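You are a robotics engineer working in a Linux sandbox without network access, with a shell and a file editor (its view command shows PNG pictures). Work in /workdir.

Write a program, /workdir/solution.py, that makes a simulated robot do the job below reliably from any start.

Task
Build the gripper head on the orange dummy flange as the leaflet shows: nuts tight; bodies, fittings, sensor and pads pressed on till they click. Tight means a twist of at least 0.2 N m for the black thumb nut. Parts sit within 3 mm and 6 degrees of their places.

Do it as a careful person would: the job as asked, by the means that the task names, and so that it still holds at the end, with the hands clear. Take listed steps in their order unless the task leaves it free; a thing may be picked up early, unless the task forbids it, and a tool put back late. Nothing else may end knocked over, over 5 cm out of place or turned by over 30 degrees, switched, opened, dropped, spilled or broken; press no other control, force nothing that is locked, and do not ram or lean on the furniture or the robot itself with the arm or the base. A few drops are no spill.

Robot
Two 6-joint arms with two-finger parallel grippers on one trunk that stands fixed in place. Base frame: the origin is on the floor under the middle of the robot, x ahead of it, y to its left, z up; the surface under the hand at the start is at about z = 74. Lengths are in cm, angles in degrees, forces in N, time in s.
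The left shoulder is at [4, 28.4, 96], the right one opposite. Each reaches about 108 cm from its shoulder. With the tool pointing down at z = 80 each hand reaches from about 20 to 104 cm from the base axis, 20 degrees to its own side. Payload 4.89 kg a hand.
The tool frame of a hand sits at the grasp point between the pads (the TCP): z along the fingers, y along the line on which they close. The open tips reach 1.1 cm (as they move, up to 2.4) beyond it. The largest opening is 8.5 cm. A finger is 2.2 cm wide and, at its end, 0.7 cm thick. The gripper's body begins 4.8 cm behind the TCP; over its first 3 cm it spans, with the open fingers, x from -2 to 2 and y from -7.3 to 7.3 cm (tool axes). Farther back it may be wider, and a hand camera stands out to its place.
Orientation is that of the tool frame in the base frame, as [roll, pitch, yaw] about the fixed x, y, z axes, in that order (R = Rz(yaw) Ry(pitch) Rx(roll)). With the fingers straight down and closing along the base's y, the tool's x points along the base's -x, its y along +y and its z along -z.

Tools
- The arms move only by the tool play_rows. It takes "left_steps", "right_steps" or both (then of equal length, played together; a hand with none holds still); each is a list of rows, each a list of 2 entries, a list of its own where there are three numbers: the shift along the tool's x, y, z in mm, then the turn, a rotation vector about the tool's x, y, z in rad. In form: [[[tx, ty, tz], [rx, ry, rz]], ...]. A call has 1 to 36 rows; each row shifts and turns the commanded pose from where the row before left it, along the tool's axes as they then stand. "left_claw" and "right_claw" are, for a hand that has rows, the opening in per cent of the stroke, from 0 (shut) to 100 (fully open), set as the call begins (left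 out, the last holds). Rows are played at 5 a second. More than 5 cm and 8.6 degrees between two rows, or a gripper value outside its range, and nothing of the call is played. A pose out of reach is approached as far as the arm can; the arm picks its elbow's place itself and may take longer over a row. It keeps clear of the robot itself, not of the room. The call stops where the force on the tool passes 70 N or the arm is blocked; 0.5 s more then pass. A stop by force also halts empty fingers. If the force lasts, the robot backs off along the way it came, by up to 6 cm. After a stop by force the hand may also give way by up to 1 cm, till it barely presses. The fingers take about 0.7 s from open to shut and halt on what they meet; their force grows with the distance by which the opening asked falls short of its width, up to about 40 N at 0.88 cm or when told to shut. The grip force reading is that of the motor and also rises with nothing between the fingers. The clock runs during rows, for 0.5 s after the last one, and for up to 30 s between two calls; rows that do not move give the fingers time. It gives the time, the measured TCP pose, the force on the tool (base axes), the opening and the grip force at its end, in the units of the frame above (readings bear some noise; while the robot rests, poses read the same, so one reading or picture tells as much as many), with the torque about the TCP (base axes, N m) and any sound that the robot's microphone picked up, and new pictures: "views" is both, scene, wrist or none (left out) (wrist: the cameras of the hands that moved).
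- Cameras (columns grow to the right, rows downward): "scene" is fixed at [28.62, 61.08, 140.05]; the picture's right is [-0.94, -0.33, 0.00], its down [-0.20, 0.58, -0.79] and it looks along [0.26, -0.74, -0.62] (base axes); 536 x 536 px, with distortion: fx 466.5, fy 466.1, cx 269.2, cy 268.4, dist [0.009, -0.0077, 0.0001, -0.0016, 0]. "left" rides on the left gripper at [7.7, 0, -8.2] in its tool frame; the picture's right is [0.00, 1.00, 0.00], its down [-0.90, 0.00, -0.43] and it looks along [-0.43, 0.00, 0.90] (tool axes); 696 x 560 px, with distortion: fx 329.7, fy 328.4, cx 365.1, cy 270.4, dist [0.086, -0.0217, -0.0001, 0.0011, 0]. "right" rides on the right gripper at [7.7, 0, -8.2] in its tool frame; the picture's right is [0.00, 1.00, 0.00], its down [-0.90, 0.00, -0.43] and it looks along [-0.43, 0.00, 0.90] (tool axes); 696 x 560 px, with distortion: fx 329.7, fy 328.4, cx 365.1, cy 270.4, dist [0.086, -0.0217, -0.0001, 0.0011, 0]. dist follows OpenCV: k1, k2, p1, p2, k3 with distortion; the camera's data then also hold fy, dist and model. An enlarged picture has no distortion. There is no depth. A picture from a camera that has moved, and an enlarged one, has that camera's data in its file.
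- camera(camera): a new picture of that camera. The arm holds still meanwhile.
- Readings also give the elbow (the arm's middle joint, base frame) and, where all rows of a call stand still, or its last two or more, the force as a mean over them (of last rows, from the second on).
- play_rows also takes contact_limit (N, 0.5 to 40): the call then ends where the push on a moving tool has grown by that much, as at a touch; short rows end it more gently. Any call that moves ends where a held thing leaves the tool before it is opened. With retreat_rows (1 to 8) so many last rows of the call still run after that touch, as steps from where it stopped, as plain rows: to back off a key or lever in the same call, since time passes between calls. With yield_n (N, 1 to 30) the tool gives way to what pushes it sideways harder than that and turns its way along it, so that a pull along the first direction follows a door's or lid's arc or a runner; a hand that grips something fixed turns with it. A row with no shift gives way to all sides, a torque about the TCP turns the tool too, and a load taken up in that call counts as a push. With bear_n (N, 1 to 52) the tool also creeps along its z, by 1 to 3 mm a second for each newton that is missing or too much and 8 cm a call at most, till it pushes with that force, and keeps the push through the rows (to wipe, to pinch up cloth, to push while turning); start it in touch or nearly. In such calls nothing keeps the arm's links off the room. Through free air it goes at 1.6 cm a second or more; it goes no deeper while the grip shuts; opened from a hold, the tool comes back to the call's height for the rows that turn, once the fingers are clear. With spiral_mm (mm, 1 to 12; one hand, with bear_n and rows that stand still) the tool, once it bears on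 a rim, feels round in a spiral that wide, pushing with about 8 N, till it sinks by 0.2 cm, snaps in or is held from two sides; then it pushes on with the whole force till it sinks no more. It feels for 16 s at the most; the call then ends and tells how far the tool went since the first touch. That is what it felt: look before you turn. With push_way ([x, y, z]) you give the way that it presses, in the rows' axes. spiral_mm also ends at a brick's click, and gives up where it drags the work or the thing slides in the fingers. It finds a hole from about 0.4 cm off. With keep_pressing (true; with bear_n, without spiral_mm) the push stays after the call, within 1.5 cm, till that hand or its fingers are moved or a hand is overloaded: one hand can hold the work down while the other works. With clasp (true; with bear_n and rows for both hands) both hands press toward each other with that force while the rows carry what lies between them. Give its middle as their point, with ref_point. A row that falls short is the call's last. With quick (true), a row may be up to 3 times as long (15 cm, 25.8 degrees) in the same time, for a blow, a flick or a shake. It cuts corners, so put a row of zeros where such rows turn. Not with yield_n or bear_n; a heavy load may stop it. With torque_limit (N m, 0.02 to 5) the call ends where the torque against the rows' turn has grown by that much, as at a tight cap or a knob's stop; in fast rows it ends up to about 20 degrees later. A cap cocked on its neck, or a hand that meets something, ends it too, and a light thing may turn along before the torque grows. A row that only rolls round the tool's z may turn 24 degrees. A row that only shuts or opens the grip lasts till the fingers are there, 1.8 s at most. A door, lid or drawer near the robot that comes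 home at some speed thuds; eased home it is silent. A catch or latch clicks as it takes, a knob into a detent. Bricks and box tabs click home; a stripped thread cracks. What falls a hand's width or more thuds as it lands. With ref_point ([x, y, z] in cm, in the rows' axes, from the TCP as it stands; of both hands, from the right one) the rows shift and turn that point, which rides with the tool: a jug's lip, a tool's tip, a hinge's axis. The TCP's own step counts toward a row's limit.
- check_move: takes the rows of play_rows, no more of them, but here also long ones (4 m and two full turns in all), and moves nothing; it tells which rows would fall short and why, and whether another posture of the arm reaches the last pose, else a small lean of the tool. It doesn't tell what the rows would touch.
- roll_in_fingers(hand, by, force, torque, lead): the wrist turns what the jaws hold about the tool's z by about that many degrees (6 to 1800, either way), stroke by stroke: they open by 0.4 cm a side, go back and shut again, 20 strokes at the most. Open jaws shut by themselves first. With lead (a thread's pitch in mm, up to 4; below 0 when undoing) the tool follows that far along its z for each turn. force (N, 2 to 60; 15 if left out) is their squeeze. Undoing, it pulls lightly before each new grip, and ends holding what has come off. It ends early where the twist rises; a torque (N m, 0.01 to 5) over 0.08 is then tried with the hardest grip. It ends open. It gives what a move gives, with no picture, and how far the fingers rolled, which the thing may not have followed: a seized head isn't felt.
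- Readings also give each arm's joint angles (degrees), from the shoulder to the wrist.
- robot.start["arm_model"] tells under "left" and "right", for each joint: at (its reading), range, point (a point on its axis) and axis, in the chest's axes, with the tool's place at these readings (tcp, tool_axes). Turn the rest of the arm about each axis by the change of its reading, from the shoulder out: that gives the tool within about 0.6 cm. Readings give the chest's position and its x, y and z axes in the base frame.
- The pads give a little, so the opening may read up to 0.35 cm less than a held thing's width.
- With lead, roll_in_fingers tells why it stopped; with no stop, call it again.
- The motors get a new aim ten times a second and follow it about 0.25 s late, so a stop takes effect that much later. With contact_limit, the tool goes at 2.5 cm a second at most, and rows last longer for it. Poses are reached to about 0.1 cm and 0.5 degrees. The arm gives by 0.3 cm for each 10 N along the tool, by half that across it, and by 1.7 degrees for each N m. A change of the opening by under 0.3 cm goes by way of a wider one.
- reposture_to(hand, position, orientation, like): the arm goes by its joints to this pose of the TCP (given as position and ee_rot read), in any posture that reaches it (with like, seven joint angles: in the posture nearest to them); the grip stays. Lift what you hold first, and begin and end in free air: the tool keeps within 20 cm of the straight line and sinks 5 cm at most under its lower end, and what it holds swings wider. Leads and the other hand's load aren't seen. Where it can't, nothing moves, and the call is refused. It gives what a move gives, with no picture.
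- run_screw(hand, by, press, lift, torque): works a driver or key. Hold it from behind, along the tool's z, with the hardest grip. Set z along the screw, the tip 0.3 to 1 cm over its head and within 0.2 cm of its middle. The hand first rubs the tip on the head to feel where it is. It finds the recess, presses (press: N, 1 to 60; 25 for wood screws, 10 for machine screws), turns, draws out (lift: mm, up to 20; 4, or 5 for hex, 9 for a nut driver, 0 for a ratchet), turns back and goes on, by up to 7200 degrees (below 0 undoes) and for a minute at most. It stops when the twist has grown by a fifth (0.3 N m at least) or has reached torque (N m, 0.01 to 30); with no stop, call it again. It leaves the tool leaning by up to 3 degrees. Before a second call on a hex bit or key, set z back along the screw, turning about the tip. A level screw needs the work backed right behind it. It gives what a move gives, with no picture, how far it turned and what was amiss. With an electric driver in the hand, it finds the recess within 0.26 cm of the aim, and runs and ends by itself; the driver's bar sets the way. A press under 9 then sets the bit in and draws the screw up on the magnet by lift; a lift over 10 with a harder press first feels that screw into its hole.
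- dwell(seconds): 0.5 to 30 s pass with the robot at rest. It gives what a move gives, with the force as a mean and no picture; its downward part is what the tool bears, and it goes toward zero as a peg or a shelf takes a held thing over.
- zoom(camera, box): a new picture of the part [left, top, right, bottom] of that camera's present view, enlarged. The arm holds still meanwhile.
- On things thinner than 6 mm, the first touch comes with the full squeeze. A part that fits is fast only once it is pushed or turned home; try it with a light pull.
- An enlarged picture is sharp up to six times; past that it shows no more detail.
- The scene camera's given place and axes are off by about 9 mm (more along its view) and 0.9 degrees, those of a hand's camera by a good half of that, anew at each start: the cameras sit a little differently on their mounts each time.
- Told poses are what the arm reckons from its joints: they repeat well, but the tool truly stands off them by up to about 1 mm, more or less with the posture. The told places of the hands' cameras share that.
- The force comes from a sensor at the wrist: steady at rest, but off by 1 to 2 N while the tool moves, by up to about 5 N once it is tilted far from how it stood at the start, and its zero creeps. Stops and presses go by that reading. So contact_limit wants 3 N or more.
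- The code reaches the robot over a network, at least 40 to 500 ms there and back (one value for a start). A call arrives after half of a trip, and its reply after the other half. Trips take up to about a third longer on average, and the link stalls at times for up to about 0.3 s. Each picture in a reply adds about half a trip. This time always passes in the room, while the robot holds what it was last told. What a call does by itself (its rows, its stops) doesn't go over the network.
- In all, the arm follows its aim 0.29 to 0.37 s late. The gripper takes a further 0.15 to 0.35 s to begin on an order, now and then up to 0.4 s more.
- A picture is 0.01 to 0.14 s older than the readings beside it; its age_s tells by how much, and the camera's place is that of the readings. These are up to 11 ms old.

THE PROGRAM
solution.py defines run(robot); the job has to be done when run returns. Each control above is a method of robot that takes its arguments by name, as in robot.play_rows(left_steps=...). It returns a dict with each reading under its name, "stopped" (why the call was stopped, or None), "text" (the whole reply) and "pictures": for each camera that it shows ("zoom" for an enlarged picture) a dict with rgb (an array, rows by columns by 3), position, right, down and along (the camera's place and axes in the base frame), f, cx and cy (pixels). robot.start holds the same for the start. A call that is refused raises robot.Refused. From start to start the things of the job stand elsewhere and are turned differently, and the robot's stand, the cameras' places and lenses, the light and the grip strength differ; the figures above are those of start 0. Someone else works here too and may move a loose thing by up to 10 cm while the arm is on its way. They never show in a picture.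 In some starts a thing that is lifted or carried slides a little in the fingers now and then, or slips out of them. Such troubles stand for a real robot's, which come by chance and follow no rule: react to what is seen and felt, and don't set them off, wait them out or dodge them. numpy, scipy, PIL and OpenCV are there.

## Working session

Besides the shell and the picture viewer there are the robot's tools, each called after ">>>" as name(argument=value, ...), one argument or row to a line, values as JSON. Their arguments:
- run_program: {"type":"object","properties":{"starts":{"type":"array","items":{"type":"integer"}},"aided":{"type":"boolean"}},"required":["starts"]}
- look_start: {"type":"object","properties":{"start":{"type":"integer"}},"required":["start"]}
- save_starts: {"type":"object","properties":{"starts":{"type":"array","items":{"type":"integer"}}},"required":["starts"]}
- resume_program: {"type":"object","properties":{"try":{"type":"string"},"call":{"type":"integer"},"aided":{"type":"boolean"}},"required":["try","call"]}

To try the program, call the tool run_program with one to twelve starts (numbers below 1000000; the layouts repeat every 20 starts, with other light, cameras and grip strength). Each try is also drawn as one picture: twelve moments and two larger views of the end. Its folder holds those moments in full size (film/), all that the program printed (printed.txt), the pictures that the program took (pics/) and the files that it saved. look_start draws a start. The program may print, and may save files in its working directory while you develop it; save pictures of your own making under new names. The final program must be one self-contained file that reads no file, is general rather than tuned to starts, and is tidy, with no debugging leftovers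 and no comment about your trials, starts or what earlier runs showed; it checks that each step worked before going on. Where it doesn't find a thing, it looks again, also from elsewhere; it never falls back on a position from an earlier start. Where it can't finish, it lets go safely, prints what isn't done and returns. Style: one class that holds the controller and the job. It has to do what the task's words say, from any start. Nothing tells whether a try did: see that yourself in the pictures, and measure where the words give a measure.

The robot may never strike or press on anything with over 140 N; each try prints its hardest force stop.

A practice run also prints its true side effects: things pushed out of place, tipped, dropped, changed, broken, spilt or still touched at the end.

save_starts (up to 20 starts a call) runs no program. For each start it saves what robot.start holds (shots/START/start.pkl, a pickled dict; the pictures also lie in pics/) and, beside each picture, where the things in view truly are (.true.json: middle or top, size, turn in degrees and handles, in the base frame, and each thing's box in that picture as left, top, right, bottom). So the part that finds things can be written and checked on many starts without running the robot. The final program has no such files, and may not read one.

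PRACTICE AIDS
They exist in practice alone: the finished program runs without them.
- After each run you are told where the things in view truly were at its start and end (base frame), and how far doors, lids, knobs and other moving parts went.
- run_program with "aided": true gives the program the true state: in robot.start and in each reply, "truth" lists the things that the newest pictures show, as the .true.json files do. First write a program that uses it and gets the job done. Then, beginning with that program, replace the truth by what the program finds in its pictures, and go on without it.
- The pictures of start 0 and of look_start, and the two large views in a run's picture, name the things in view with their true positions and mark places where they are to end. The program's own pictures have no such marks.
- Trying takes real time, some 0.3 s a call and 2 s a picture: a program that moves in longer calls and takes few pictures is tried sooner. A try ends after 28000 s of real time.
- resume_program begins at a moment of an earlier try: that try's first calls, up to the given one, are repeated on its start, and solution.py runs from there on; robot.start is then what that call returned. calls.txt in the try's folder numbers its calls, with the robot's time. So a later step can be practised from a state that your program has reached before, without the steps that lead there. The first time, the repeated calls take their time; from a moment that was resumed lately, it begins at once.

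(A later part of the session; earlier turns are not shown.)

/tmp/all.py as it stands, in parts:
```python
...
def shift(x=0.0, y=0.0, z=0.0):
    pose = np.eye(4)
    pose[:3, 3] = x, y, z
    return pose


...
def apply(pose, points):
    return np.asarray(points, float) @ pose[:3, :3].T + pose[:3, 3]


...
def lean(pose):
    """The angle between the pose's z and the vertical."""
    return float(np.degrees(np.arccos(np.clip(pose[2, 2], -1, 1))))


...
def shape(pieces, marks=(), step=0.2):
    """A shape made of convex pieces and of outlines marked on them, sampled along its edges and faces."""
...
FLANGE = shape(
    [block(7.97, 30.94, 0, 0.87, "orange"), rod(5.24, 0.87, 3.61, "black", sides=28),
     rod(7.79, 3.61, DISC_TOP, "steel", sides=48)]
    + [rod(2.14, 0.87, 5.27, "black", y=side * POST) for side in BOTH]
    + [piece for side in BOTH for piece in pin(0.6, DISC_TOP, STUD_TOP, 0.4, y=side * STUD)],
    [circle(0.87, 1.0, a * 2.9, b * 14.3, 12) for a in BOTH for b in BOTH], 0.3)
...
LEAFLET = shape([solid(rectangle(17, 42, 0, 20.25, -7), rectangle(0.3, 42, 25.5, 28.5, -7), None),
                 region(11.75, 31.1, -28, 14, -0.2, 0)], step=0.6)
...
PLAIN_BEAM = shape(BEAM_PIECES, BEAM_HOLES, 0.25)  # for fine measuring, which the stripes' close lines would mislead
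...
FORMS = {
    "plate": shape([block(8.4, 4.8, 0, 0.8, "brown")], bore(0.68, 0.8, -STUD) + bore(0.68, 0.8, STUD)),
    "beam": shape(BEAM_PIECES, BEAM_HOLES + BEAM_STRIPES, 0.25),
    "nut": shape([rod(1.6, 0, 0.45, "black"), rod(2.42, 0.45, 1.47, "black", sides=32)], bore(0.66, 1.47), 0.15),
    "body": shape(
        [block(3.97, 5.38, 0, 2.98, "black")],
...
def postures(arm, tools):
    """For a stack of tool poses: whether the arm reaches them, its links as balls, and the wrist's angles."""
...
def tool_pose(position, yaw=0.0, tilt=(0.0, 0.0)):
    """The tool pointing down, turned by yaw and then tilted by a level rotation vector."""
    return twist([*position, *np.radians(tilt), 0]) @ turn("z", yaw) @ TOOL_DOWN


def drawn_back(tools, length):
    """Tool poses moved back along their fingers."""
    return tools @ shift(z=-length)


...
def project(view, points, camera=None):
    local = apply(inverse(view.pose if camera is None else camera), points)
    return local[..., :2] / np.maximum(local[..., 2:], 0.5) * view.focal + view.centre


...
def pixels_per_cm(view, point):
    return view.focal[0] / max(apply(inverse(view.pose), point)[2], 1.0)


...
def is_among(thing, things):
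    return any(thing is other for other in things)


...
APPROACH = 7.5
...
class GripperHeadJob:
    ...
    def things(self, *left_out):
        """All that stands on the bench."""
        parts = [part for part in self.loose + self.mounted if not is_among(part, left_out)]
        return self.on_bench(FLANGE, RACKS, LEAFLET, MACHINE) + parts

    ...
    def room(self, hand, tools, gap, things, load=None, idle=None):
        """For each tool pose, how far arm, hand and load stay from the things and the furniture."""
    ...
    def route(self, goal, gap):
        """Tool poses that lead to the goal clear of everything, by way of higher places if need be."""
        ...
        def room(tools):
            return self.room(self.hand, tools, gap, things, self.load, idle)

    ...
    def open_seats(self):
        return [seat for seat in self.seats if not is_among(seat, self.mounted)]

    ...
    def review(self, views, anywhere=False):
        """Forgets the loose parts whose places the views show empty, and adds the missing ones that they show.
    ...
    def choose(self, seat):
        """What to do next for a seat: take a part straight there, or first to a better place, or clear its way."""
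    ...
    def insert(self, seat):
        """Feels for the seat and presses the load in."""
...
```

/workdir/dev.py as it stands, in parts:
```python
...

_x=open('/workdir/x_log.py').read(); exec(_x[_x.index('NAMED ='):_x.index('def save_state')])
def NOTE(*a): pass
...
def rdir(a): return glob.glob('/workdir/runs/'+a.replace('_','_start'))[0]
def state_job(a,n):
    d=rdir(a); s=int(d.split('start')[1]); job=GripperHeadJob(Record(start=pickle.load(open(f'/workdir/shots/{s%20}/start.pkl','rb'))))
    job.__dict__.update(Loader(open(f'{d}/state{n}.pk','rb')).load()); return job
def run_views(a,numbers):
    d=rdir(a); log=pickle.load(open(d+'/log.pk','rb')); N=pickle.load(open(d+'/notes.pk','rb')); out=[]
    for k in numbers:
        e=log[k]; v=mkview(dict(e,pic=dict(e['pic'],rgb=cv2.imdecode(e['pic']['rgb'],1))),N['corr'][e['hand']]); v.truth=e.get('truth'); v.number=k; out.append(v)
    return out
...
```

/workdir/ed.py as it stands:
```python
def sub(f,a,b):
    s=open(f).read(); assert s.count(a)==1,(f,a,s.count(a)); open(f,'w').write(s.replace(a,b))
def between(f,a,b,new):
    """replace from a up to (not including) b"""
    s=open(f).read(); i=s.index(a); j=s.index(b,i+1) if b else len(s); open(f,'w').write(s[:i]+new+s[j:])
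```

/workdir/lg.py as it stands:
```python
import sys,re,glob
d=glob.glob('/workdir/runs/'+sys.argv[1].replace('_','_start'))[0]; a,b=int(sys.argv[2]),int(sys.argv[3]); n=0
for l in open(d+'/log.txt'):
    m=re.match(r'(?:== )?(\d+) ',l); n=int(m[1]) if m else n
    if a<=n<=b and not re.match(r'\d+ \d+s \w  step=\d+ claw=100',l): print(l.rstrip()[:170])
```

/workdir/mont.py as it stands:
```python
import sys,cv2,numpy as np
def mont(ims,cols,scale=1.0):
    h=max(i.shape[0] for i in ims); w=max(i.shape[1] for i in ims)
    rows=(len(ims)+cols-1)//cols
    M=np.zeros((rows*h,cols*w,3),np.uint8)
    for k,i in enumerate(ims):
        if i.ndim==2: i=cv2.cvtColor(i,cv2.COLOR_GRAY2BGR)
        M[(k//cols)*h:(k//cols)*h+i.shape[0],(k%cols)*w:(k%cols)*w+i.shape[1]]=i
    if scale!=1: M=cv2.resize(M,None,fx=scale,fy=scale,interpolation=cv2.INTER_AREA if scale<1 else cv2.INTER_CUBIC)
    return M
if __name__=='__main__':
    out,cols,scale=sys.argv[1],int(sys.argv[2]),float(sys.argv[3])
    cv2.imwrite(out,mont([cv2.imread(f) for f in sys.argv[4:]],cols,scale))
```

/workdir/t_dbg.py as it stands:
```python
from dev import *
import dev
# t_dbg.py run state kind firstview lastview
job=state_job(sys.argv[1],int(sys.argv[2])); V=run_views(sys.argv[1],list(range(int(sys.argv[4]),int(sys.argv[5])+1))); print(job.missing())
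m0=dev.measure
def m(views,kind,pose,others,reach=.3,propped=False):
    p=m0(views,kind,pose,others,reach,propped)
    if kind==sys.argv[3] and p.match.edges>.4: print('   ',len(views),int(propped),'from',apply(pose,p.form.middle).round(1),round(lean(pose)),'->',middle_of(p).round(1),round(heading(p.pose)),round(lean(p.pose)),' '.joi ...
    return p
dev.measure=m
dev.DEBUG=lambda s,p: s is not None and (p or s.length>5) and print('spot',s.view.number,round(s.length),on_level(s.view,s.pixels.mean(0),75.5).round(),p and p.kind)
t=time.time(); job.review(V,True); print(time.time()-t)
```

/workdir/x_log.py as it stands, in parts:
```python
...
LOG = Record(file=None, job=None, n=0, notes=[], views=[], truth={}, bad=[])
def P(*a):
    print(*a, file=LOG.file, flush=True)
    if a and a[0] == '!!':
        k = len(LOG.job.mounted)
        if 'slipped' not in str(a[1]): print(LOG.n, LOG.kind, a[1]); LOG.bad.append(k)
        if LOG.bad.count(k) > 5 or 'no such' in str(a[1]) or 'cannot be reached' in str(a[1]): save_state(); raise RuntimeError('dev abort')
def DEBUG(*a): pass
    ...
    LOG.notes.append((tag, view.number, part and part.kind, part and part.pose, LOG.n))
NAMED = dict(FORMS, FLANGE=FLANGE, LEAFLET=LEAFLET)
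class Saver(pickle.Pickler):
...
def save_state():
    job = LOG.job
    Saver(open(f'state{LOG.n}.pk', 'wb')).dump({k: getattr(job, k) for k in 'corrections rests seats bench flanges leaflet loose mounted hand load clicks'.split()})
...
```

>>> run_program(
  starts=[120,137,142,152,153,155,158,159],
  aided=true,
)

```text
start 120: the program ran to its end; ended at 1288 s after 515 calls; force stops 0; side effects: none; picture: runs/021_start120/film.png
truly, at the start (base frame, cm): brown adapter plate middle [62.3, 13.3, 74.6], turned -90.0 degrees; gripper beam middle [43.6, -7.2, 75.3], turned 70.0 degrees; steel jaw middle [49.9, -42.2, 76.5], turned -103.0 degrees; steel jaw middle [42.7, -31.4, 76.5], turned -115.0 degrees; steel jaw middle [54.8, -18.3, 76.5], turned -74.0 degrees; steel jaw middle [47.7, -30.4, 76.5], turned 169.0 degrees; black thumb nut middle [39.7, 19.2, 74.9], turned 64.0 degrees; black gripper body middle [49.6, 17.4, 75.7], turned -6.0 degrees; blue air fitting middle [84.5, -43.5, 75.9], turned -142.0 degrees; orange finger pad middle [69.3, -9.0, 75.3], turned 48.0 degrees; orange finger pad middle [52.1, -24.6, 75.3], turned 15.0 degrees; black thumb nut middle [55.1, 3.6, 74.9], turned 54.0 degrees; black gripper body middle [77.7, 14.6, 75.5], turned -171.0 degrees; blue air fitting middle [77.5, -40.2, 75.9], turned 85.0 degrees; orange finger pad middle [46.8, -49.3, 75.3], turned 66.0 degrees; orange finger pad middle [70.7, -40.4, 75.3], turned 41.0 degrees
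truly, at the end (base frame, cm): brown adapter plate middle [62.0, -12.1, 79.2], turned -90.0 degrees; gripper beam middle [62.1, -12.0, 80.7], turned 90.0 degrees; steel jaw middle [49.9, -42.2, 76.5], turned -103.0 degrees; steel jaw middle [42.7, -31.4, 76.5], turned -115.0 degrees; steel jaw middle [54.8, -18.3, 76.5], turned -74.0 degrees; steel jaw middle [47.7, -30.4, 76.5], turned 169.0 degrees; black thumb nut middle [62.0, -14.8, 81.7], turned 29.0 degrees; black gripper body middle [62.1, -24.2, 82.5], turned -89.0 degrees; blue air fitting middle [62.6, -17.6, 82.2], turned -19.0 degrees; orange finger pad middle [69.3, -9.0, 75.3], turned 48.0 degrees; orange finger pad middle [52.1, -24.6, 75.3], turned 15.0 degrees; black thumb nut middle [62.0, -9.2, 81.7], turned -111.0 degrees; black gripper body middle [62.0, 0.2, 82.5], turned 91.0 degrees; blue air fitting middle [62.0, -20.4, 82.3], turned 111.0 degrees; orange finger pad middle [46.8, -49.3, 75.3], turned 66.0 degrees; orange finger pad middle [70.7, -40.4, 75.3], turned 41.0 degrees
444 fitting the part does not sit in its place
513 fitting no such part is found
ABORT
mounted 6 clicks 1 calls 515 cpu 259

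start 137: the program ran to its end; ended at 1720 s after 763 calls; force stops 0; side effects: none; picture: runs/021_start137/film.png
truly, at the start (base frame, cm): brown adapter plate middle [57.7, 2.6, 74.6], turned -38.0 degrees; gripper beam middle [50.3, -20.9, 75.3], turned -94.0 degrees; steel jaw middle [74.1, -31.8, 76.5], turned -137.0 degrees; steel jaw middle [43.5, -55.2, 76.5], turned 110.0 degrees; steel jaw middle [50.5, -43.5, 76.5], turned 141.0 degrees; steel jaw middle [74.1, -51.3, 76.5], turned -107.0 degrees; black thumb nut middle [74.0, -6.0, 74.9], turned 82.0 degrees; black gripper body middle [70.1, 9.4, 75.7], turned -37.0 degrees; blue air fitting middle [55.9, -51.8, 76.1], turned -79.0 degrees; orange finger pad middle [43.6, -31.0, 75.3], turned -114.0 degrees; orange finger pad middle [44.8, -17.8, 75.3], turned -118.0 degrees; black thumb nut middle [46.6, 3.6, 74.9], turned 144.0 degrees; black gripper body middle [56.1, 14.0, 75.7], turned 136.0 degrees; blue air fitting middle [52.8, -56.1, 76.1], turned -75.0 degrees; orange finger pad middle [59.2, -16.1, 75.3], turned 99.0 degrees; orange finger pad middle [57.6, -39.3, 75.3], turned 103.0 degrees
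truly, at the end (base frame, cm): brown adapter plate middle [67.0, -22.0, 79.2], turned -90.0 degrees; gripper beam middle [67.1, -21.9, 80.7], turned -90.0 degrees; steel jaw middle [68.7, -9.8, 84.9], turned 90.0 degrees; steel jaw middle [65.5, -34.1, 84.9], turned 90.0 degrees; steel jaw middle [65.4, -9.7, 84.9], turned -90.0 degrees; steel jaw middle [68.7, -34.1, 84.9], turned -89.0 degrees; black thumb nut middle [67.0, -19.2, 81.7], turned 76.0 degrees; black gripper body middle [67.1, -9.7, 82.5], turned -90.0 degrees; blue air fitting middle [67.1, -14.5, 81.9], turned 15.0 degrees; orange finger pad middle [68.7, -9.8, 86.5], turned 91.0 degrees; orange finger pad middle [65.5, -34.1, 86.5], turned -90.0 degrees; black thumb nut middle [67.0, -24.8, 81.7], turned 85.0 degrees; black gripper body middle [67.0, -34.1, 82.5], turned 90.0 degrees; blue air fitting middle [67.0, -29.3, 81.9], turned -102.0 degrees; orange finger pad middle [65.4, -9.7, 86.5], turned 89.0 degrees; orange finger pad middle [68.7, -34.1, 86.5], turned 91.0 degrees
698 pad the part does not go in
mounted 17 clicks 9 calls 763 cpu 251

start 142: the program ran to its end; ended at 1112 s after 465 calls; force stops 0; side effects: none; picture: runs/021_start142/film.png
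truly, at the start (base frame, cm): brown adapter plate middle [68.2, 10.2, 74.4], turned 169.0 degrees; gripper beam middle [27.1, -5.8, 75.3], turned -94.0 degrees; steel jaw middle [35.1, -21.5, 76.5], turned 171.0 degrees; steel jaw middle [55.2, -43.7, 76.5], turned 17.0 degrees; steel jaw middle [42.3, -50.7, 76.5], turned -87.0 degrees; steel jaw middle [54.7, -32.7, 76.5], turned 44.0 degrees; black thumb nut middle [40.5, -13.2, 74.9], turned 46.0 degrees; black gripper body middle [58.2, 12.1, 75.7], turned -132.0 degrees; blue air fitting middle [26.3, -30.7, 76.1], turned -147.0 degrees; orange finger pad middle [53.8, -50.4, 75.3], turned 47.0 degrees; orange finger pad middle [32.9, -25.8, 75.3], turned -83.0 degrees; black thumb nut middle [54.8, -7.2, 74.9], turned -127.0 degrees; black gripper body middle [35.3, 2.2, 75.7], turned -45.0 degrees; blue air fitting middle [33.2, -11.6, 76.1], turned -171.0 degrees; orange finger pad middle [29.6, -36.4, 75.3], turned 161.0 degrees; orange finger pad middle [38.0, -27.4, 75.3], turned -13.0 degrees
truly, at the end (base frame, cm): brown adapter plate middle [47.0, -12.1, 79.2], turned -90.0 degrees; gripper beam middle [47.1, -12.0, 80.7], turned -90.0 degrees; steel jaw middle [35.1, -21.5, 76.5], turned 171.0 degrees; steel jaw middle [55.2, -43.7, 76.5], turned 17.0 degrees; steel jaw middle [42.3, -50.7, 76.5], turned -87.0 degrees; steel jaw middle [54.7, -32.7, 76.5], turned 44.0 degrees; black thumb nut middle [47.0, -9.2, 81.7], turned 39.0 degrees; black gripper body middle [47.0, 0.2, 82.5], turned -90.0 degrees; blue air fitting middle [57.2, -22.1, 75.3], turned -126.0 degrees; orange finger pad middle [53.8, -50.4, 75.3], turned 47.0 degrees; orange finger pad middle [32.9, -25.8, 75.3], turned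 -83.0 degrees; black thumb nut middle [47.0, -14.8, 81.7], turned -161.0 degrees; black gripper body middle [47.1, -24.2, 82.5], turned -90.0 degrees; blue air fitting middle [46.8, -18.1, 81.8], turned 179.0 degrees; orange finger pad middle [29.6, -36.4, 75.3], turned 161.0 degrees; orange finger pad middle [38.0, -27.4, 75.3], turned -13.0 degrees
392 fitting the part does not sit in its place
463 fitting no such part is found
ABORT
mounted 6 clicks 2 calls 465 cpu 162

start 152: the program ran to its end; ended at 1647 s after 681 calls; force stops 0; side effects: none; picture: runs/021_start152/film.png
truly, at the start (base frame, cm): brown adapter plate middle [47.0, -19.8, 74.6], turned -57.0 degrees; gripper beam middle [32.6, -23.8, 75.3], turned -91.0 degrees; steel jaw middle [55.2, -42.0, 76.5], turned -128.0 degrees; steel jaw middle [43.0, -45.2, 76.5], turned -175.0 degrees; steel jaw middle [41.2, -49.9, 76.5], turned 77.0 degrees; steel jaw middle [38.6, -54.2, 76.5], turned -57.0 degrees; black thumb nut middle [53.2, 2.0, 74.9], turned 22.0 degrees; black gripper body middle [45.6, 3.5, 75.7], turned 86.0 degrees; blue air fitting middle [46.3, -60.6, 76.1], turned -154.0 degrees; orange finger pad middle [46.8, -32.0, 75.3], turned -10.0 degrees; orange finger pad middle [38.0, -19.2, 75.3], turned 149.0 degrees; black thumb nut middle [67.2, -1.7, 74.9], turned 2.0 degrees; black gripper body middle [40.2, -7.3, 75.7], turned -137.0 degrees; blue air fitting middle [64.8, -31.2, 76.1], turned -77.0 degrees; orange finger pad middle [44.9, -27.6, 75.3], turned -175.0 degrees; orange finger pad middle [47.9, -37.5, 75.3], turned 2.0 degrees
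truly, at the end (base frame, cm): brown adapter plate middle [57.0, -22.1, 79.2], turned 90.0 degrees; gripper beam middle [57.0, -22.0, 80.7], turned -90.0 degrees; steel jaw middle [58.6, -34.2, 84.9], turned 90.0 degrees; steel jaw middle [55.4, -9.8, 84.9], turned 90.0 degrees; steel jaw middle [58.6, -9.9, 84.9], turned -91.0 degrees; steel jaw middle [55.4, -34.3, 84.9], turned -90.0 degrees; black thumb nut middle [57.0, -24.8, 81.7], turned -32.0 degrees; black gripper body middle [57.0, -34.2, 82.5], turned 90.0 degrees; blue air fitting middle [57.0, -14.6, 81.9], turned -62.0 degrees; orange finger pad middle [58.6, -9.9, 86.5], turned 89.0 degrees; orange finger pad middle [58.6, -34.2, 86.5], turned 90.0 degrees; black thumb nut middle [57.0, -19.2, 81.7], turned -22.0 degrees; black gripper body middle [57.0, -9.8, 82.5], turned -90.0 degrees; blue air fitting middle [57.0, -29.4, 81.9], turned -137.0 degrees; orange finger pad middle [55.4, -9.8, 86.5], turned 90.0 degrees; orange finger pad middle [55.4, -34.3, 86.5], turned -90.0 degrees
48 plate the fingers did not close on the part
mounted 17 clicks 9 calls 681 cpu 225

start 153: the program ran to its end; ended at 770 s after 322 calls; force stops 0; side effects: none; picture: runs/021_start153/film.png
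truly, at the start (base frame, cm): brown adapter plate middle [49.2, 27.1, 74.6], turned -18.0 degrees; gripper beam middle [53.6, -10.8, 75.3], turned -90.0 degrees; steel jaw middle [66.4, -32.3, 76.5], turned -136.0 degrees; steel jaw middle [59.4, -5.5, 76.5], turned -67.0 degrees; steel jaw middle [48.0, -26.1, 76.5], turned 102.0 degrees; steel jaw middle [64.2, -49.7, 76.5], turned 44.0 degrees; black thumb nut middle [65.8, 16.0, 74.9], turned 164.0 degrees; black gripper body middle [46.8, -5.3, 75.7], turned -73.0 degrees; blue air fitting middle [49.4, -39.0, 76.1], turned 5.0 degrees; orange finger pad middle [55.2, -50.7, 75.3], turned -41.0 degrees; orange finger pad middle [54.2, -35.1, 75.3], turned 162.0 degrees; black thumb nut middle [72.9, -7.8, 74.9], turned -20.0 degrees; black gripper body middle [54.7, 15.2, 75.7], turned -31.0 degrees; blue air fitting middle [56.6, -43.5, 75.0], turned -90.0 degrees; orange finger pad middle [61.1, -15.8, 75.3], turned 10.0 degrees; orange finger pad middle [45.7, -15.8, 75.3], turned 97.0 degrees
truly, at the end (base frame, cm): brown adapter plate middle [67.0, -11.9, 79.2], turned -90.0 degrees; gripper beam middle [67.0, -12.0, 80.7], turned -90.0 degrees; steel jaw middle [66.4, -32.3, 76.5], turned -136.0 degrees; steel jaw middle [59.4, -5.5, 76.5], turned -67.0 degrees; steel jaw middle [48.0, -26.1, 76.5], turned 102.0 degrees; steel jaw middle [64.2, -49.7, 76.5], turned 44.0 degrees; black thumb nut middle [67.0, -14.8, 81.7], turned 128.0 degrees; black gripper body middle [67.0, -24.2, 82.5], turned -90.0 degrees; blue air fitting middle [67.0, -19.4, 81.9], turned 75.0 degrees; orange finger pad middle [55.2, -50.7, 75.3], turned -41.0 degrees; orange finger pad middle [54.2, -35.1, 75.3], turned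 162.0 degrees; black thumb nut middle [67.0, -9.2, 81.7], turned -50.0 degrees; black gripper body middle [67.0, 0.2, 82.5], turned -90.0 degrees; blue air fitting middle [56.6, -43.5, 75.0], turned -90.0 degrees; orange finger pad middle [61.1, -15.8, 75.3], turned 10.0 degrees; orange finger pad middle [45.7, -15.8, 75.3], turned 97.0 degrees
285 fitting there is no way to the part
292 fitting there is no way to the part
299 fitting there is no way to the part
306 fitting there is no way to the part
313 fitting there is no way to the part
320 fitting there is no way to the part
ABORT
mounted 7 clicks 3 calls 322 cpu 117

start 155: the program ran to its end; ended at 1636 s after 649 calls; force stops 0; side effects: none; picture: runs/021_start155/film.png
truly, at the start (base frame, cm): brown adapter plate middle [51.6, 15.7, 74.6], turned -118.0 degrees; gripper beam middle [48.4, -11.7, 75.3], turned -89.0 degrees; steel jaw middle [54.3, -29.6, 76.5], turned 66.0 degrees; steel jaw middle [53.9, -11.8, 76.5], turned 53.0 degrees; steel jaw middle [45.6, -33.0, 76.5], turned 47.0 degrees; steel jaw middle [43.1, -25.4, 76.5], turned 93.0 degrees; black thumb nut middle [41.6, 3.8, 74.9], turned 144.0 degrees; black gripper body middle [55.1, -3.2, 75.7], turned 5.0 degrees; blue air fitting middle [50.5, -34.4, 76.1], turned -58.0 degrees; orange finger pad middle [72.4, -46.0, 75.3], turned -175.0 degrees; orange finger pad middle [50.6, -43.9, 75.3], turned 148.0 degrees; black gripper body middle [66.1, 13.5, 75.7], turned -161.0 degrees; blue air fitting middle [70.4, -39.1, 76.1], turned -150.0 degrees; orange finger pad middle [40.4, -47.0, 75.3], turned 144.0 degrees; orange finger pad middle [47.3, -48.5, 75.3], turned 139.0 degrees; yellow sensor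 middle [54.6, -20.2, 77.3], turned -61.0 degrees
truly, at the end (base frame, cm): brown adapter plate middle [62.0, -12.0, 79.2], turned 90.0 degrees; gripper beam middle [62.1, -11.9, 80.7], turned -90.0 degrees; steel jaw middle [60.5, -24.1, 84.9], turned 90.0 degrees; steel jaw middle [60.5, 0.3, 84.9], turned -90.0 degrees; steel jaw middle [63.6, 0.2, 84.9], turned 91.0 degrees; steel jaw middle [63.7, -24.2, 84.9], turned 90.0 degrees; black thumb nut middle [62.0, -9.2, 81.7], turned -80.0 degrees; black gripper body middle [62.0, 0.3, 82.5], turned 90.0 degrees; blue air fitting middle [62.0, -4.5, 81.9], turned 17.0 degrees; orange finger pad middle [63.6, 0.2, 86.5], turned -90.0 degrees; orange finger pad middle [60.5, 0.3, 86.5], turned -89.0 degrees; black thumb nut middle [62.0, -14.8, 81.7], turned -51.0 degrees; black gripper body middle [62.1, -24.1, 82.5], turned 90.0 degrees; blue air fitting middle [62.1, -19.3, 81.9], turned -74.0 degrees; orange finger pad middle [63.7, -24.2, 86.5], turned 90.0 degrees; orange finger pad middle [60.5, -24.1, 86.5], turned 90.0 degrees
301 nut the part does not go in
mounted 17 clicks 9 calls 649 cpu 280

start 158: the program ran to its end; ended at 1233 s after 566 calls; force stops 0; side effects: none; picture: runs/021_start158/film.png
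truly, at the start (base frame, cm): brown adapter plate middle [78.4, 9.5, 74.6], turned -169.0 degrees; gripper beam middle [62.0, -18.4, 75.3], turned -89.0 degrees; steel jaw middle [55.0, -33.5, 76.5], turned -138.0 degrees; steel jaw middle [60.6, -45.6, 76.5], turned -134.0 degrees; steel jaw middle [70.0, -30.3, 76.5], turned -112.0 degrees; steel jaw middle [91.2, -53.5, 76.3], turned 28.0 degrees; black thumb nut middle [68.1, -5.6, 74.9], turned -29.0 degrees; black gripper body middle [69.5, -14.2, 75.7], turned -172.0 degrees; blue air fitting middle [64.2, -51.8, 76.1], turned 159.0 degrees; orange finger pad middle [86.7, -49.1, 75.3], turned 89.0 degrees; orange finger pad middle [65.5, -41.6, 75.3], turned 166.0 degrees; black thumb nut middle [83.3, -9.7, 74.9], turned 27.0 degrees; black gripper body middle [67.6, 23.4, 75.6], turned 10.0 degrees; blue air fitting middle [85.3, -43.4, 76.1], turned 6.0 degrees; orange finger pad middle [65.8, -45.5, 75.3], turned -58.0 degrees; orange finger pad middle [68.6, -54.5, 75.3], turned -44.0 degrees
truly, at the end (base frame, cm): brown adapter plate middle [77.0, -17.0, 79.2], turned -90.0 degrees; gripper beam middle [77.0, -17.1, 80.7], turned -90.0 degrees; steel jaw middle [75.5, -29.3, 84.9], turned -90.0 degrees; steel jaw middle [78.7, -29.3, 84.9], turned -90.0 degrees; steel jaw middle [75.4, -4.9, 84.9], turned 90.0 degrees; steel jaw middle [78.6, -4.9, 84.9], turned 90.0 degrees; black thumb nut middle [77.0, -14.2, 81.7], turned 19.0 degrees; black gripper body middle [77.1, -29.3, 82.5], turned 90.0 degrees; blue air fitting middle [77.0, -9.7, 81.9], turned -117.0 degrees; orange finger pad middle [75.4, -4.9, 86.5], turned 90.0 degrees; orange finger pad middle [75.5, -29.3, 86.5], turned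 90.0 degrees; black thumb nut middle [77.0, -19.8, 81.7], turned 4.0 degrees; black gripper body middle [77.0, -4.9, 82.5], turned 90.0 degrees; blue air fitting middle [77.1, -24.5, 81.9], turned 75.0 degrees; orange finger pad middle [78.7, -29.3, 86.5], turned -90.0 degrees; orange finger pad middle [78.6, -4.9, 86.5], turned 91.0 degrees
399 pad the fingers did not close on the part
mounted 17 clicks 9 calls 566 cpu 154

start 159: the program ran to its end; ended at 622 s after 220 calls; force stops 0; side effects: none; picture: runs/021_start159/film.png
truly, at the start (base frame, cm): brown adapter plate middle [45.1, 14.5, 74.6], turned 48.0 degrees; gripper beam middle [41.5, -11.7, 75.3], turned 68.0 degrees; steel jaw middle [68.8, -29.6, 76.5], turned -89.0 degrees; steel jaw middle [49.2, -51.9, 76.5], turned -29.0 degrees; steel jaw middle [41.7, -35.2, 76.5], turned 73.0 degrees; steel jaw middle [49.2, -33.9, 76.5], turned -168.0 degrees; black thumb nut middle [69.4, -11.6, 74.9], turned -14.0 degrees; black gripper body middle [64.9, 3.8, 75.7], turned -71.0 degrees; blue air fitting middle [41.8, -43.1, 76.1], turned -160.0 degrees; orange finger pad middle [51.9, -19.6, 75.3], turned 127.0 degrees; orange finger pad middle [51.8, -13.0, 75.3], turned 143.0 degrees; black thumb nut middle [52.6, -5.1, 74.9], turned -76.0 degrees; black gripper body middle [60.4, 15.5, 75.7], turned 158.0 degrees; blue air fitting middle [54.2, -33.8, 76.1], turned -136.0 degrees; orange finger pad middle [79.2, -48.5, 75.1], turned -18.0 degrees; orange finger pad middle [42.2, -50.1, 75.3], turned 154.0 degrees
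truly, at the end (base frame, cm): brown adapter plate middle [62.0, -17.0, 79.2], turned 90.0 degrees; gripper beam middle [62.0, -17.0, 80.7], turned 90.0 degrees; steel jaw middle [68.8, -29.6, 76.5], turned -89.0 degrees; steel jaw middle [49.2, -51.9, 76.5], turned -29.0 degrees; steel jaw middle [41.7, -35.2, 76.5], turned 73.0 degrees; steel jaw middle [49.2, -33.9, 76.5], turned -168.0 degrees; black thumb nut middle [62.0, -19.8, 81.7], turned -32.0 degrees; black gripper body middle [64.9, 3.8, 75.7], turned -71.0 degrees; blue air fitting middle [41.8, -43.1, 76.1], turned -160.0 degrees; orange finger pad middle [51.9, -19.6, 75.3], turned 127.0 degrees; orange finger pad middle [51.8, -13.0, 75.3], turned 143.0 degrees; black thumb nut middle [52.6, -5.1, 74.9], turned -77.0 degrees; black gripper body middle [60.4, 15.5, 75.7], turned 158.0 degrees; blue air fitting middle [54.2, -33.8, 76.1], turned -136.0 degrees; orange finger pad middle [79.2, -48.5, 75.1], turned -18.0 degrees; orange finger pad middle [42.2, -50.1, 75.3], turned 154.0 degrees
217 nut no such part is found
ABORT
mounted 3 clicks 0 calls 220 cpu 260
```

```bash
cd /workdir && export OMP_NUM_THREADS=1; grep -E "found|forgot|^==|!!|PROVOKED" runs/021_start159/log.txt | cut -c1-130 | head -40; echo; python lg.py 021_153 283 293 | cut -c1-150; python t_route.py 021_153:285
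```

```text
    * found plate v21 at [45.3 14.5 74.6] lean 0 e 0.91 x 1.00 c 0.85 L 95
    * found body v21 at [65.0 3.9 75.7] lean 0 e 0.88 x 0.95 c 1.00 L 203
    * found body v21 at [60.5 15.5 75.7] lean 0 e 0.86 x 0.94 c 1.00 L 162
    * found pad v21 at [42.4 -50.1 75.3] lean 0 e 0.91 x 0.97 c 1.00 L 23
    * found pad v21 at [52.0 -12.9 75.3] lean 0 e 0.90 x 0.97 c 1.00 L 63
    * found pad v21 at [52.0 -19.6 75.3] lean 0 e 0.89 x 0.96 c 1.00 L 62
    * found jaw v21 at [41.7 -35.2 76.5] lean 0 e 0.72 x 0.94 c 1.00 L 40
    * found sensor v21 at [60.7 -43.4 77.3] lean 0 e 0.81 x 0.94 c 0.99 L 52
    * found nut v21 at [52.7 -5.1 74.9] lean 0 e 0.84 x 0.97 c 1.00 L 74
    * found fitting v21 at [42.0 -43.1 76.1] lean 0 e 0.86 x 0.99 c 0.76 L 22
    * found nut v21 at [69.4 -11.6 74.9] lean 0 e 0.66 x 0.95 c 1.00 L 39
    * found beam v21 at [41.6 -11.6 75.4] lean 0 e 0.85 x 0.98 c 1.00 L 270
    * found fitting v21 at [54.3 -33.8 76.1] lean 0 e 0.72 x 0.99 c 0.90 L 84
    * found jaw v21 at [69.0 -29.5 76.5] lean 0 e 0.60 x 0.94 c 1.00 L 58
    * found jaw v21 at [49.4 -51.8 76.5] lean 0 e 0.68 x 0.98 c 1.00 L 44
    * found jaw v21 at [49.3 -33.8 76.5] lean 0 e 0.71 x 0.96 c 1.00 L 61
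    * found pad v21 at [79.3 -48.4 75.1] lean 0 e 0.90 x 0.93 c 0.98 L 34
== 42 plate plate lean 0 left cost 17 w 4.8 slopes 0,0 from [45.3 14.5 74.6]
!! the part slipped out of the fingers
    * found plate v25 at [45.5 14.3 74.6] lean 0 e 0.92 x 1.00 c 0.91 L 116
== 56 plate plate lean 0 left cost 19 w 4.8 slopes 0,0 from [45.5 14.3 74.6]
== 70 beam beam lean 0 left cost 6 w 3.62 slopes 0,0 from [41.6 -11.6 75.4]
!! the part slipped out of the fingers
   forgot nut [52.71 -5.09 74.94] 0.28
    * found beam v48 at [45.1 -11.7 76.2] lean 6 e 0.94 x 0.99 c 1.00 L 412
== 148 beam beam lean 6 right cost 9 w 3.62 slopes 6,0 from [45.1 -11.7 76.2]
== 162 nut nut lean 0 right cost 4 w 2.56 slopes 0,0 from [69.4 -11.6 74.9]
== 217 nut None
!! no such part is found
    raise Setback("the part cannot be reached" if parts else "no such part is found")
<run_path>.Setback: no such part is found
    P("!!", setback)

    * found sensor v66 at [50.0 -6.0 77.3] lean 0 e 0.84 x 0.98 c 1.00 L 51
== 284 fitting fitting lean 91 left cost 77 w 1.58 slopes 46,45 from [56.7 -43.5 75.0]
285 692s r  step=12 [35.9 -31.9 108.0] F[0.3 0.3 0.1] g8.52
!! there is no way to the part
286 696s l  cont=20 step=5 [36.0 31.8 112.0] F[-0.2 -0.2 0.0] g4.48
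== 292 fitting fitting lean 91 left cost 76 w 1.58 slopes 46,45 from [56.7 -43.5 75.0]
!! there is no way to the part
293 710s l  cont=20 step=5 [39.3 40.7 98.2] F[0.5 0.1 0.4] g8.48
[array([ 36.,  32., 108.]), array([ 36., -32., 108.])]
021_153:285 fitting left cost 73 w 1.58/1.58 slopes 46,45 grip [1.9 0.  4.1]
  to False 0.7s
   [('arm', np.float64(3.0)), ('arm', np.float64(3.0))] [ 49.    -43.191  82.108  -2.392  -1.927 -46.129]
  carry False 0.4s
   [ 54.405 -43.416  84.414  -2.392  -1.927 -46.129] [  66.534   -6.46    88.634 -105.067   43.453  -11.697]
    up [('arm', np.float64(0.8)), ('arm', np.float64(-0.4)), ('arm', np.float64(-1.6)), ('arm', np.float64(-3.5)), ('arm', np.float64(-5.5)), ('arm', np.float64(-8.0)), ('arm', np.float64(-8.0)), ('arm', np.float64(-8.0))]
    up [('body18', np.float64(2.0)), ('body18', np.float64(2.6)), ('arm', np.float64(3.0)), ('arm', np.float64(3.0)), ('arm', np.float64(3.0)), ('arm', np.float64(3.0)), ('arm', np.float64(3.0)), ('arm', np.float64(3.0))]
  carry False 0.8s
   [ 49.    -43.191  82.108  -2.392  -1.927 -46.129] [  66.534   -6.46    88.634 -105.067   43.453  -11.697]
    up [('arm', np.float64(3.0)), ('arm', np.float64(2.0)), ('arm', np.float64(0.5)), ('arm', np.float64(-1.4)), ('arm', np.float64(-3.4)), ('arm', np.float64(-5.3)), ('arm', np.float64(-7.2)), ('arm', np.float64(-8.9))]
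    up [('body18', np.float64(2.0)), ('body18', np.float64(2.6)), ('arm', np.float64(3.0)), ('arm', np.float64(3.0)), ('arm', np.float64(3.0)), ('arm', np.float64(3.0)), ('arm', np.float64(3.0)), ('arm', np.float64(3.0))]
```

```bash
cd /workdir && export OMP_NUM_THREADS=1; grep -E "^== (28|29|3)" runs/021_start153/log.txt; cat > /tmp/q.py <<'E'
import sys; sys.path.insert(0,'/workdir')
from dev import *
job=state_job('021_153',285); seat=job.open_seats()[0]; pl=job.choose(seat); job.hand=pl.hand
for x,y,z in [(36,32,108),(36,32,116),(36,32,124),(42,32,124),(56,40,112),(42,36,130),(48,38,128),(56,40,124),(46,38,134),(70,40,112)]:
    job.load=None; r=tool_pose([x,-y,z]); job.commanded={'left':job.rests['left'],'right':r}
    P_=postures(job.arms['right'],r[None])
    g=drawn_back(pl.take,APPROACH); a=job.route(g,pl.opening)
    job.commanded['left']=g; job.load=Record(kind=pl.part.kind,form=pl.part.form,grip=pl.grip); b=job.route(shift(z=4.6)@pl.put,pl.width)
    print((x,y,z),'elbow',P_.balls[0,0,:3].round(),'bend',P_.bend.round(),'room',job.room('right',r[None],8.5,job.things()).round(1),a is not None,b is not None)
E
python /tmp/q.py
```

```text
== 284 fitting fitting lean 91 left cost 77 w 1.58 slopes 46,45 from [56.7 -43.5 75.0]
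== 292 fitting fitting lean 91 left cost 76 w 1.58 slopes 46,45 from [56.7 -43.5 75.0]
== 299 fitting fitting lean 91 left cost 113 w 1.58 slopes 46,45 from [56.7 -43.5 75.0]
== 306 fitting fitting lean 91 left cost 116 w 1.58 slopes 46,45 from [56.7 -43.5 75.0]
== 313 fitting fitting lean 91 left cost 153 w 1.58 slopes 46,45 from [56.7 -43.5 75.0]
== 320 fitting fitting lean 91 left cost 156 w 1.58 slopes 46,45 from [56.7 -43.5 75.0]
(36, 32, 108) elbow [-14. -40. 133.] bend [120.] room [3.] False False
(36, 32, 116) elbow [-14. -40. 134.] bend [108.] room [3.] True True
(36, 32, 124) elbow [-12. -40. 134.] bend [95.] room [3.] True True
(42, 32, 124) elbow [ -6. -41. 137.] bend [90.] room [3.] True True
(56, 40, 112) elbow [  5. -42. 138.] bend [95.] room [3.] True True
(42, 36, 130) elbow [ -5. -40. 137.] bend [79.] room [3.] True True
(48, 38, 128) elbow [ -0. -41. 138.] bend [78.] room [3.] True True
(56, 40, 124) elbow [  6. -42. 138.] bend [75.] room [3.] True True
(46, 38, 134) elbow [  0. -41. 138.] bend [67.] room [3.] True True
(70, 40, 112) elbow [ 19. -44. 136.] bend [72.] room [2.4] True True
```

```bash
cd /workdir && for r in 120 142; do grep -nE "found fit|forgot|^== .* fitting|!!|PROVOKED|heard: (pop|snap)" runs/021_start$r/log.txt | cut -c1-130 | tail -22; echo; done
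```

```text
35:    * found fitting v21 at [77.6 -40.2 75.9] lean 0 e 0.75 x 0.98 c 0.85 L 37
39:    * found fitting v21 at [84.5 -43.6 75.9] lean 0 e 0.80 x 1.00 c 0.75 L 11
87:   PROVOKED nut 2 9 [-2.3 3.4 16.6]
88:!! the part slipped out of the fingers
160:!! the part slipped out of the fingers
238:225 620s r  cont=7 step=14 off[0.11 0.00 -0.06] F[-0.3 0.7 -2.0] g4.00 STOP row 12: the force heard: snap
254:   PROVOKED body 9 12 [0.9 12.2 17.1]
255:!! the part slipped out of the fingers
311:308 842s r  cont=4 step=17 off[0.16 0.02 0.06] F[-3.1 -1.3 -1.7] g4.00 STOP row 16: the force heard: snap
312:309 843s r  step=1 claw=56.12 off[0.08 0.00 0.14] F[-4.1 -2.4 0.1] g4.76  heard: pop
317:314 859s r  cont=6 step=25 [62.1 0.3 86.4] F[-0.4 0.6 1.1] g0.00 STOP row 19: the force heard: snap
321:== 317 fitting fitting lean 0 right cost 1 w 1.58 slopes 0,0 from [77.6 -40.2 75.9]
333:   PROVOKED fitting 11 13 [0.0 -7.4 17.6]
334:!! the part slipped out of the fingers
373:== 397 fitting fitting lean 0 right cost 31 w 1.58 slopes 15,15 from [84.5 -43.6 75.9]
397:416 1084s r  cont=6 step=4 off[0.15 0.11 2.77] F[-1.3 1.7 0.6] g1.55 STOP row 3: the force heard: pop
432:!! the part does not sit in its place
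471:== 513 fitting None
472:!! no such part is found
493:    P("!!", setback)

30:    * found fitting v21 at [26.4 -30.7 76.1] lean 0 e 0.77 x 0.99 c 0.88 L 33
37:    * found fitting v21 at [33.3 -11.6 76.1] lean 0 e 0.77 x 0.99 c 0.79 L 40
98:   PROVOKED nut 0 5 [1.5 -1.3 17.1]
99:!! the part slipped out of the fingers
240:220 555s r  cont=4 step=17 off[0.03 0.06 -0.02] F[0.3 -0.5 -2.9] g4.00 STOP row 16: the force heard: snap
257:234 587s r  cont=4 step=17 off[-0.03 0.08 0.01] F[-0.4 1.8 -1.6] g5.40 STOP row 16: the force heard: snap
261:== 237 fitting fitting lean 0 right cost 1 w 1.58 slopes 0,0 from [33.3 -11.6 76.1]
273:   PROVOKED fitting 7 7 [-0.0 -7.4 17.6]
274:!! the part slipped out of the fingers
315:== 319 fitting fitting lean 0 left cost 4 w 1.58 slopes 0,0 from [26.4 -30.7 76.1]
406:!! the part does not sit in its place
447:== 463 fitting None
448:!! no such part is found
469:    P("!!", setback)
```

```bash
cd /workdir && export OMP_NUM_THREADS=1; sed -n 273,281p runs/021_start142/log.txt | cut -c1-120; sed -n 333,341p runs/021_start120/log.txt | cut -c1-120; ls runs/021_start142/state* runs/021_start120/state* | xargs -n1 basename | tr '\n' ' '; cat > t_spot.py <<'E'
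from dev import *
# t_spot.py run call0 call1 x y z [radius]: crops round a point in the views between two calls
a=sys.argv[1]; log=pickle.load(open(rdir(a)+'/log.pk','rb')); ks=[k for k,e in enumerate(log) if int(sys.argv[2])<=e['call']<=int(sys.argv[3])]
c=np.array(sys.argv[4:7],float); ims=[]
for v in run_views(a,ks):
    p=project(v,c); h,w=v.rgb.shape[:2]
    if 0<p[0]<w and 0<p[1]<h:
        r=float((sys.argv[7:]or[4])[0])*pixels_per_cm(v,c); k=90/r; M=np.array([[k,0,90-k*p[0]],[0,k,90-k*p[1]]]); im=cv2.warpAffine(np.clip(v.rgb[...,::-1],0,255).astype(np.uint8),M,(180,180),flags=2); cv2.putText(im,str(v.number),(3,14),0,.5,(0,0,255),1); ims.append(im)
cv2.imwrite(os.environ.get('OUT','v/a.png'),mont(ims[:12],6,1))
E
python t_spot.py 021_142 250 268 47 -18.5 82; OUT=v/b.png python t_spot.py 021_120 330 345 62 -19 82; python -c "
import cv2,numpy as np; cv2.imwrite('v/a.png',np.vstack([cv2.imread('v/a.png')[:180],cv2.imread('v/b.png')[:180]]))"
```

```text
   PROVOKED fitting 7 7 [-0.0 -7.4 17.6]
!! the part slipped out of the fingers
249 627s r  cont=20 step=5 [46.9 -19.5 95.8] F[0.3 0.3 1.1] g0.00  
250 630s r  step=10 claw=100.0 [50.7 -24.4 96.6] F[-1.1 -0.1 0.5] g8.52  
252 633s r  step=8 claw=100.0 [42.5 -18.4 97.2] F[0.0 0.6 1.1] g8.52  
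254 637s r  step=8 claw=100.0 [50.8 -12.6 95.8] F[1.1 0.7 1.2] g8.52  
    * done fitting v59 d [0.03 0.02 -0.07] r [0.5 -0.8 -0.1] e 0.17 x 0.25 c 0.00 L 59
    * done fitting v59 d [0.05 -0.18 -0.40] r [0.5 -1.6 0.2] e 0.18 x 0.25 c 0.00 L 59
256 640s r  step=9 claw=100.0 [49.9 -26.3 94.6] F[-1.5 -0.2 1.4] g8.52  
   PROVOKED fitting 11 13 [0.0 -7.4 17.6]
!! the part slipped out of the fingers
329 898s r  cont=20 step=5 [62.1 -19.3 95.8] F[-0.1 0.1 0.1] g0.00  
330 901s r  step=10 claw=100.0 [65.9 -24.5 96.5] F[-1.5 0.9 0.2] g8.53  
332 904s r  step=8 claw=100.0 [57.6 -18.6 97.2] F[-2.0 -1.5 -0.4] g8.53  
334 907s r  step=8 claw=100.0 [65.9 -12.9 96.0] F[0.5 -0.1 0.4] g8.53  
    * done fitting v83 d [0.02 -0.05 -0.04] r [1.2 -0.3 -0.6] e 0.16 x 0.23 c 0.14 L 58
    * done fitting v83 d [-0.01 -0.19 -0.40] r [1.5 -1.5 -0.7] e 0.13 x 0.22 c 0.11 L 61
336 910s r  step=9 claw=100.0 [65.1 -26.6 94.4] F[-1.2 1.1 -0.5] g8.53  
state144.pk state151.pk state158.pk state213.pk state228.pk state239.pk state277.pk state297.pk state317.pk state328.pk state397.pk state42.pk state444.pk state513.pk state57.pk state71.pk state82.pk state89.pk state100.pk state155.pk state209.pk state223.pk state237.pk state248.pk state319.pk state392.pk state42.pk state463.pk state63.pk state77.pk state87.pk 
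```

View /workdir/v/a.png

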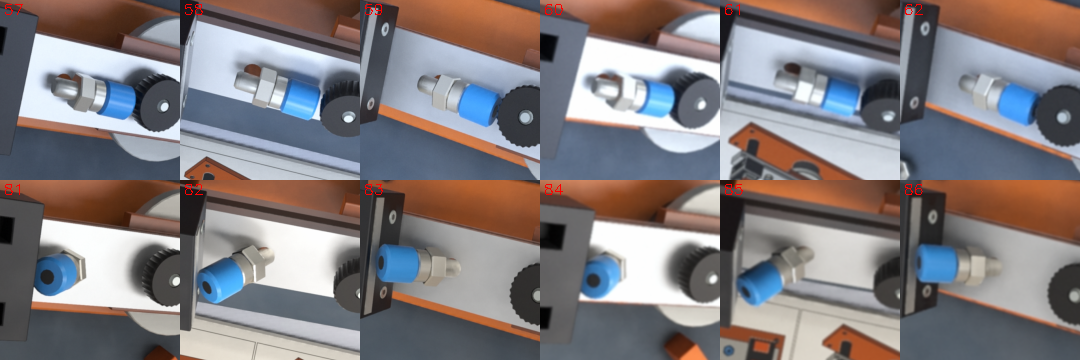

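```bash
cd /workdir && export OMP_NUM_THREADS=1; (python t_dbg.py 021_142 248 fitting 60 62 > o1.txt 2>&1 & python t_dbg.py 021_120 328 fitting 84 86 > o2.txt 2>&1; wait); cut -c1-150 o1.txt | head -20; cut -c1-150 o2.txt | head -20
```

```text
['fitting']
spot 60 7 [[ 45. -22.  76.]] None
0.5634274482727051
['fitting']
spot 86 34 [[ 74. -24.  76.]] None
spot 84 32 [[ 73. -27.  76.]] None
0.6579122543334961
```

```bash
cd /workdir && export OMP_NUM_THREADS=1; python - <<'E'
from ed import sub
sub('x_log.py','FLANGE=FLANGE, LEAFLET=LEAFLET)','FLANGE=FLANGE, LEAFLET=LEAFLET, PLAIN_BEAM=PLAIN_BEAM)')
sub('x_log.py',"""if LOG.bad.count(k) > 5 or 'no such' in str(a[1]) or 'cannot be reached' in str(a[1]): save_state()""","""if 'no such' in str(a[1]) or 'cannot be reached' in str(a[1]): LOG.bad += [k, k]
        if LOG.bad.count(k) > 5: save_state()""")
sub('dev.py',".load()); return job\n",""".load())
    job.seats[1].form=PLAIN_BEAM; return job
""")
E
(python t_dbg.py 021_142 248 fitting 60 62 > o1.txt 2>&1 & python t_dbg.py 021_120 328 fitting 84 86 > o2.txt 2>&1; wait); cut -c1-150 o1.txt | head -20; cut -c1-150 o2.txt | head -20
```

```text
['fitting']
spot 61 27 [[ 49. -17.  76.]] None
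spot 62 13 [[ 49. -21.  76.]] None
spot 61 10 [[ 54. -19.  76.]] None
spot 60 8 [[ 49. -16.  76.]] None
spot 60 7 [[ 45. -22.  76.]] None
spot 61 10 [[50. -2. 76.]] None
3.278991222381592
['fitting']
spot 85 21 [[ 65. -15.  76.]] None
spot 85 7 [[ 68. -21.  76.]] None
    1 0 from [ 63.5 -16.9  75.9] 89 -> [ 63.6 -17.   75.9] 82 89 ed 0.55 ex 0.00 le 1.58 co 0.00 me -0.24 False False
spot 84 7 [[ 64. -16.  76.]] None
    1 0 from [ 65.1 -26.   75. ] 89 -> [ 65.1 -26.3  75. ] -86 89 ed 0.43 ex 0.00 le 1.17 co 0.00 me -0.16 False False
spot 86 6 [[ 64. -24.  76.]] None
spot 86 34 [[ 74. -24.  76.]] None
spot 84 32 [[ 73. -27.  76.]] None
spot 85 8 [[65. -2. 76.]] None
2.0548036098480225
```

```bash
cd /workdir && export OMP_NUM_THREADS=1; cat > /tmp/q.py <<'E'
import sys; sys.path.insert(0,'/workdir')
from dev import *
import dev
ims=[]
for r,n,ks in (('021_142',248,[60,61,62]),('021_120',328,[84,85,86])):
    job=state_job(r,n); V=run_views(r,ks); g0=dev.guesses; seen=[]
    def g(spot,level,kind,rests):
        f=g0(spot,level,kind,rests)
        if spot.length>12 and level>80: print(spot.view.number,round(spot.length),round(level,1),[(round(m,1),apply(p,FORMS[kind].middle).round(1).tolist(),round(lean(p))) for m,p in f])
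        if not is_among(spot,seen) and len(seen)<3:
            seen.append(spot); v=spot.view; im=np.clip(v.rgb[...,::-1],0,255).astype(np.uint8).copy(); im[~spot.free]//=2; im[spot.pixels[:,1],spot.pixels[:,0]]=(0,0,255)
            p=spot.pixels.mean(0); k=1.6; ims.append(cv2.warpAffine(im,np.array([[k,0,150-k*p[0]],[0,k,150-k*p[1]]]),(300,300),flags=2))
        return f
    dev.guesses=g; job.review(V,True); dev.guesses=g0
cv2.imwrite('v/a.png',mont(ims,3,1))
E
python /tmp/q.py
```

```text
(no output)
```

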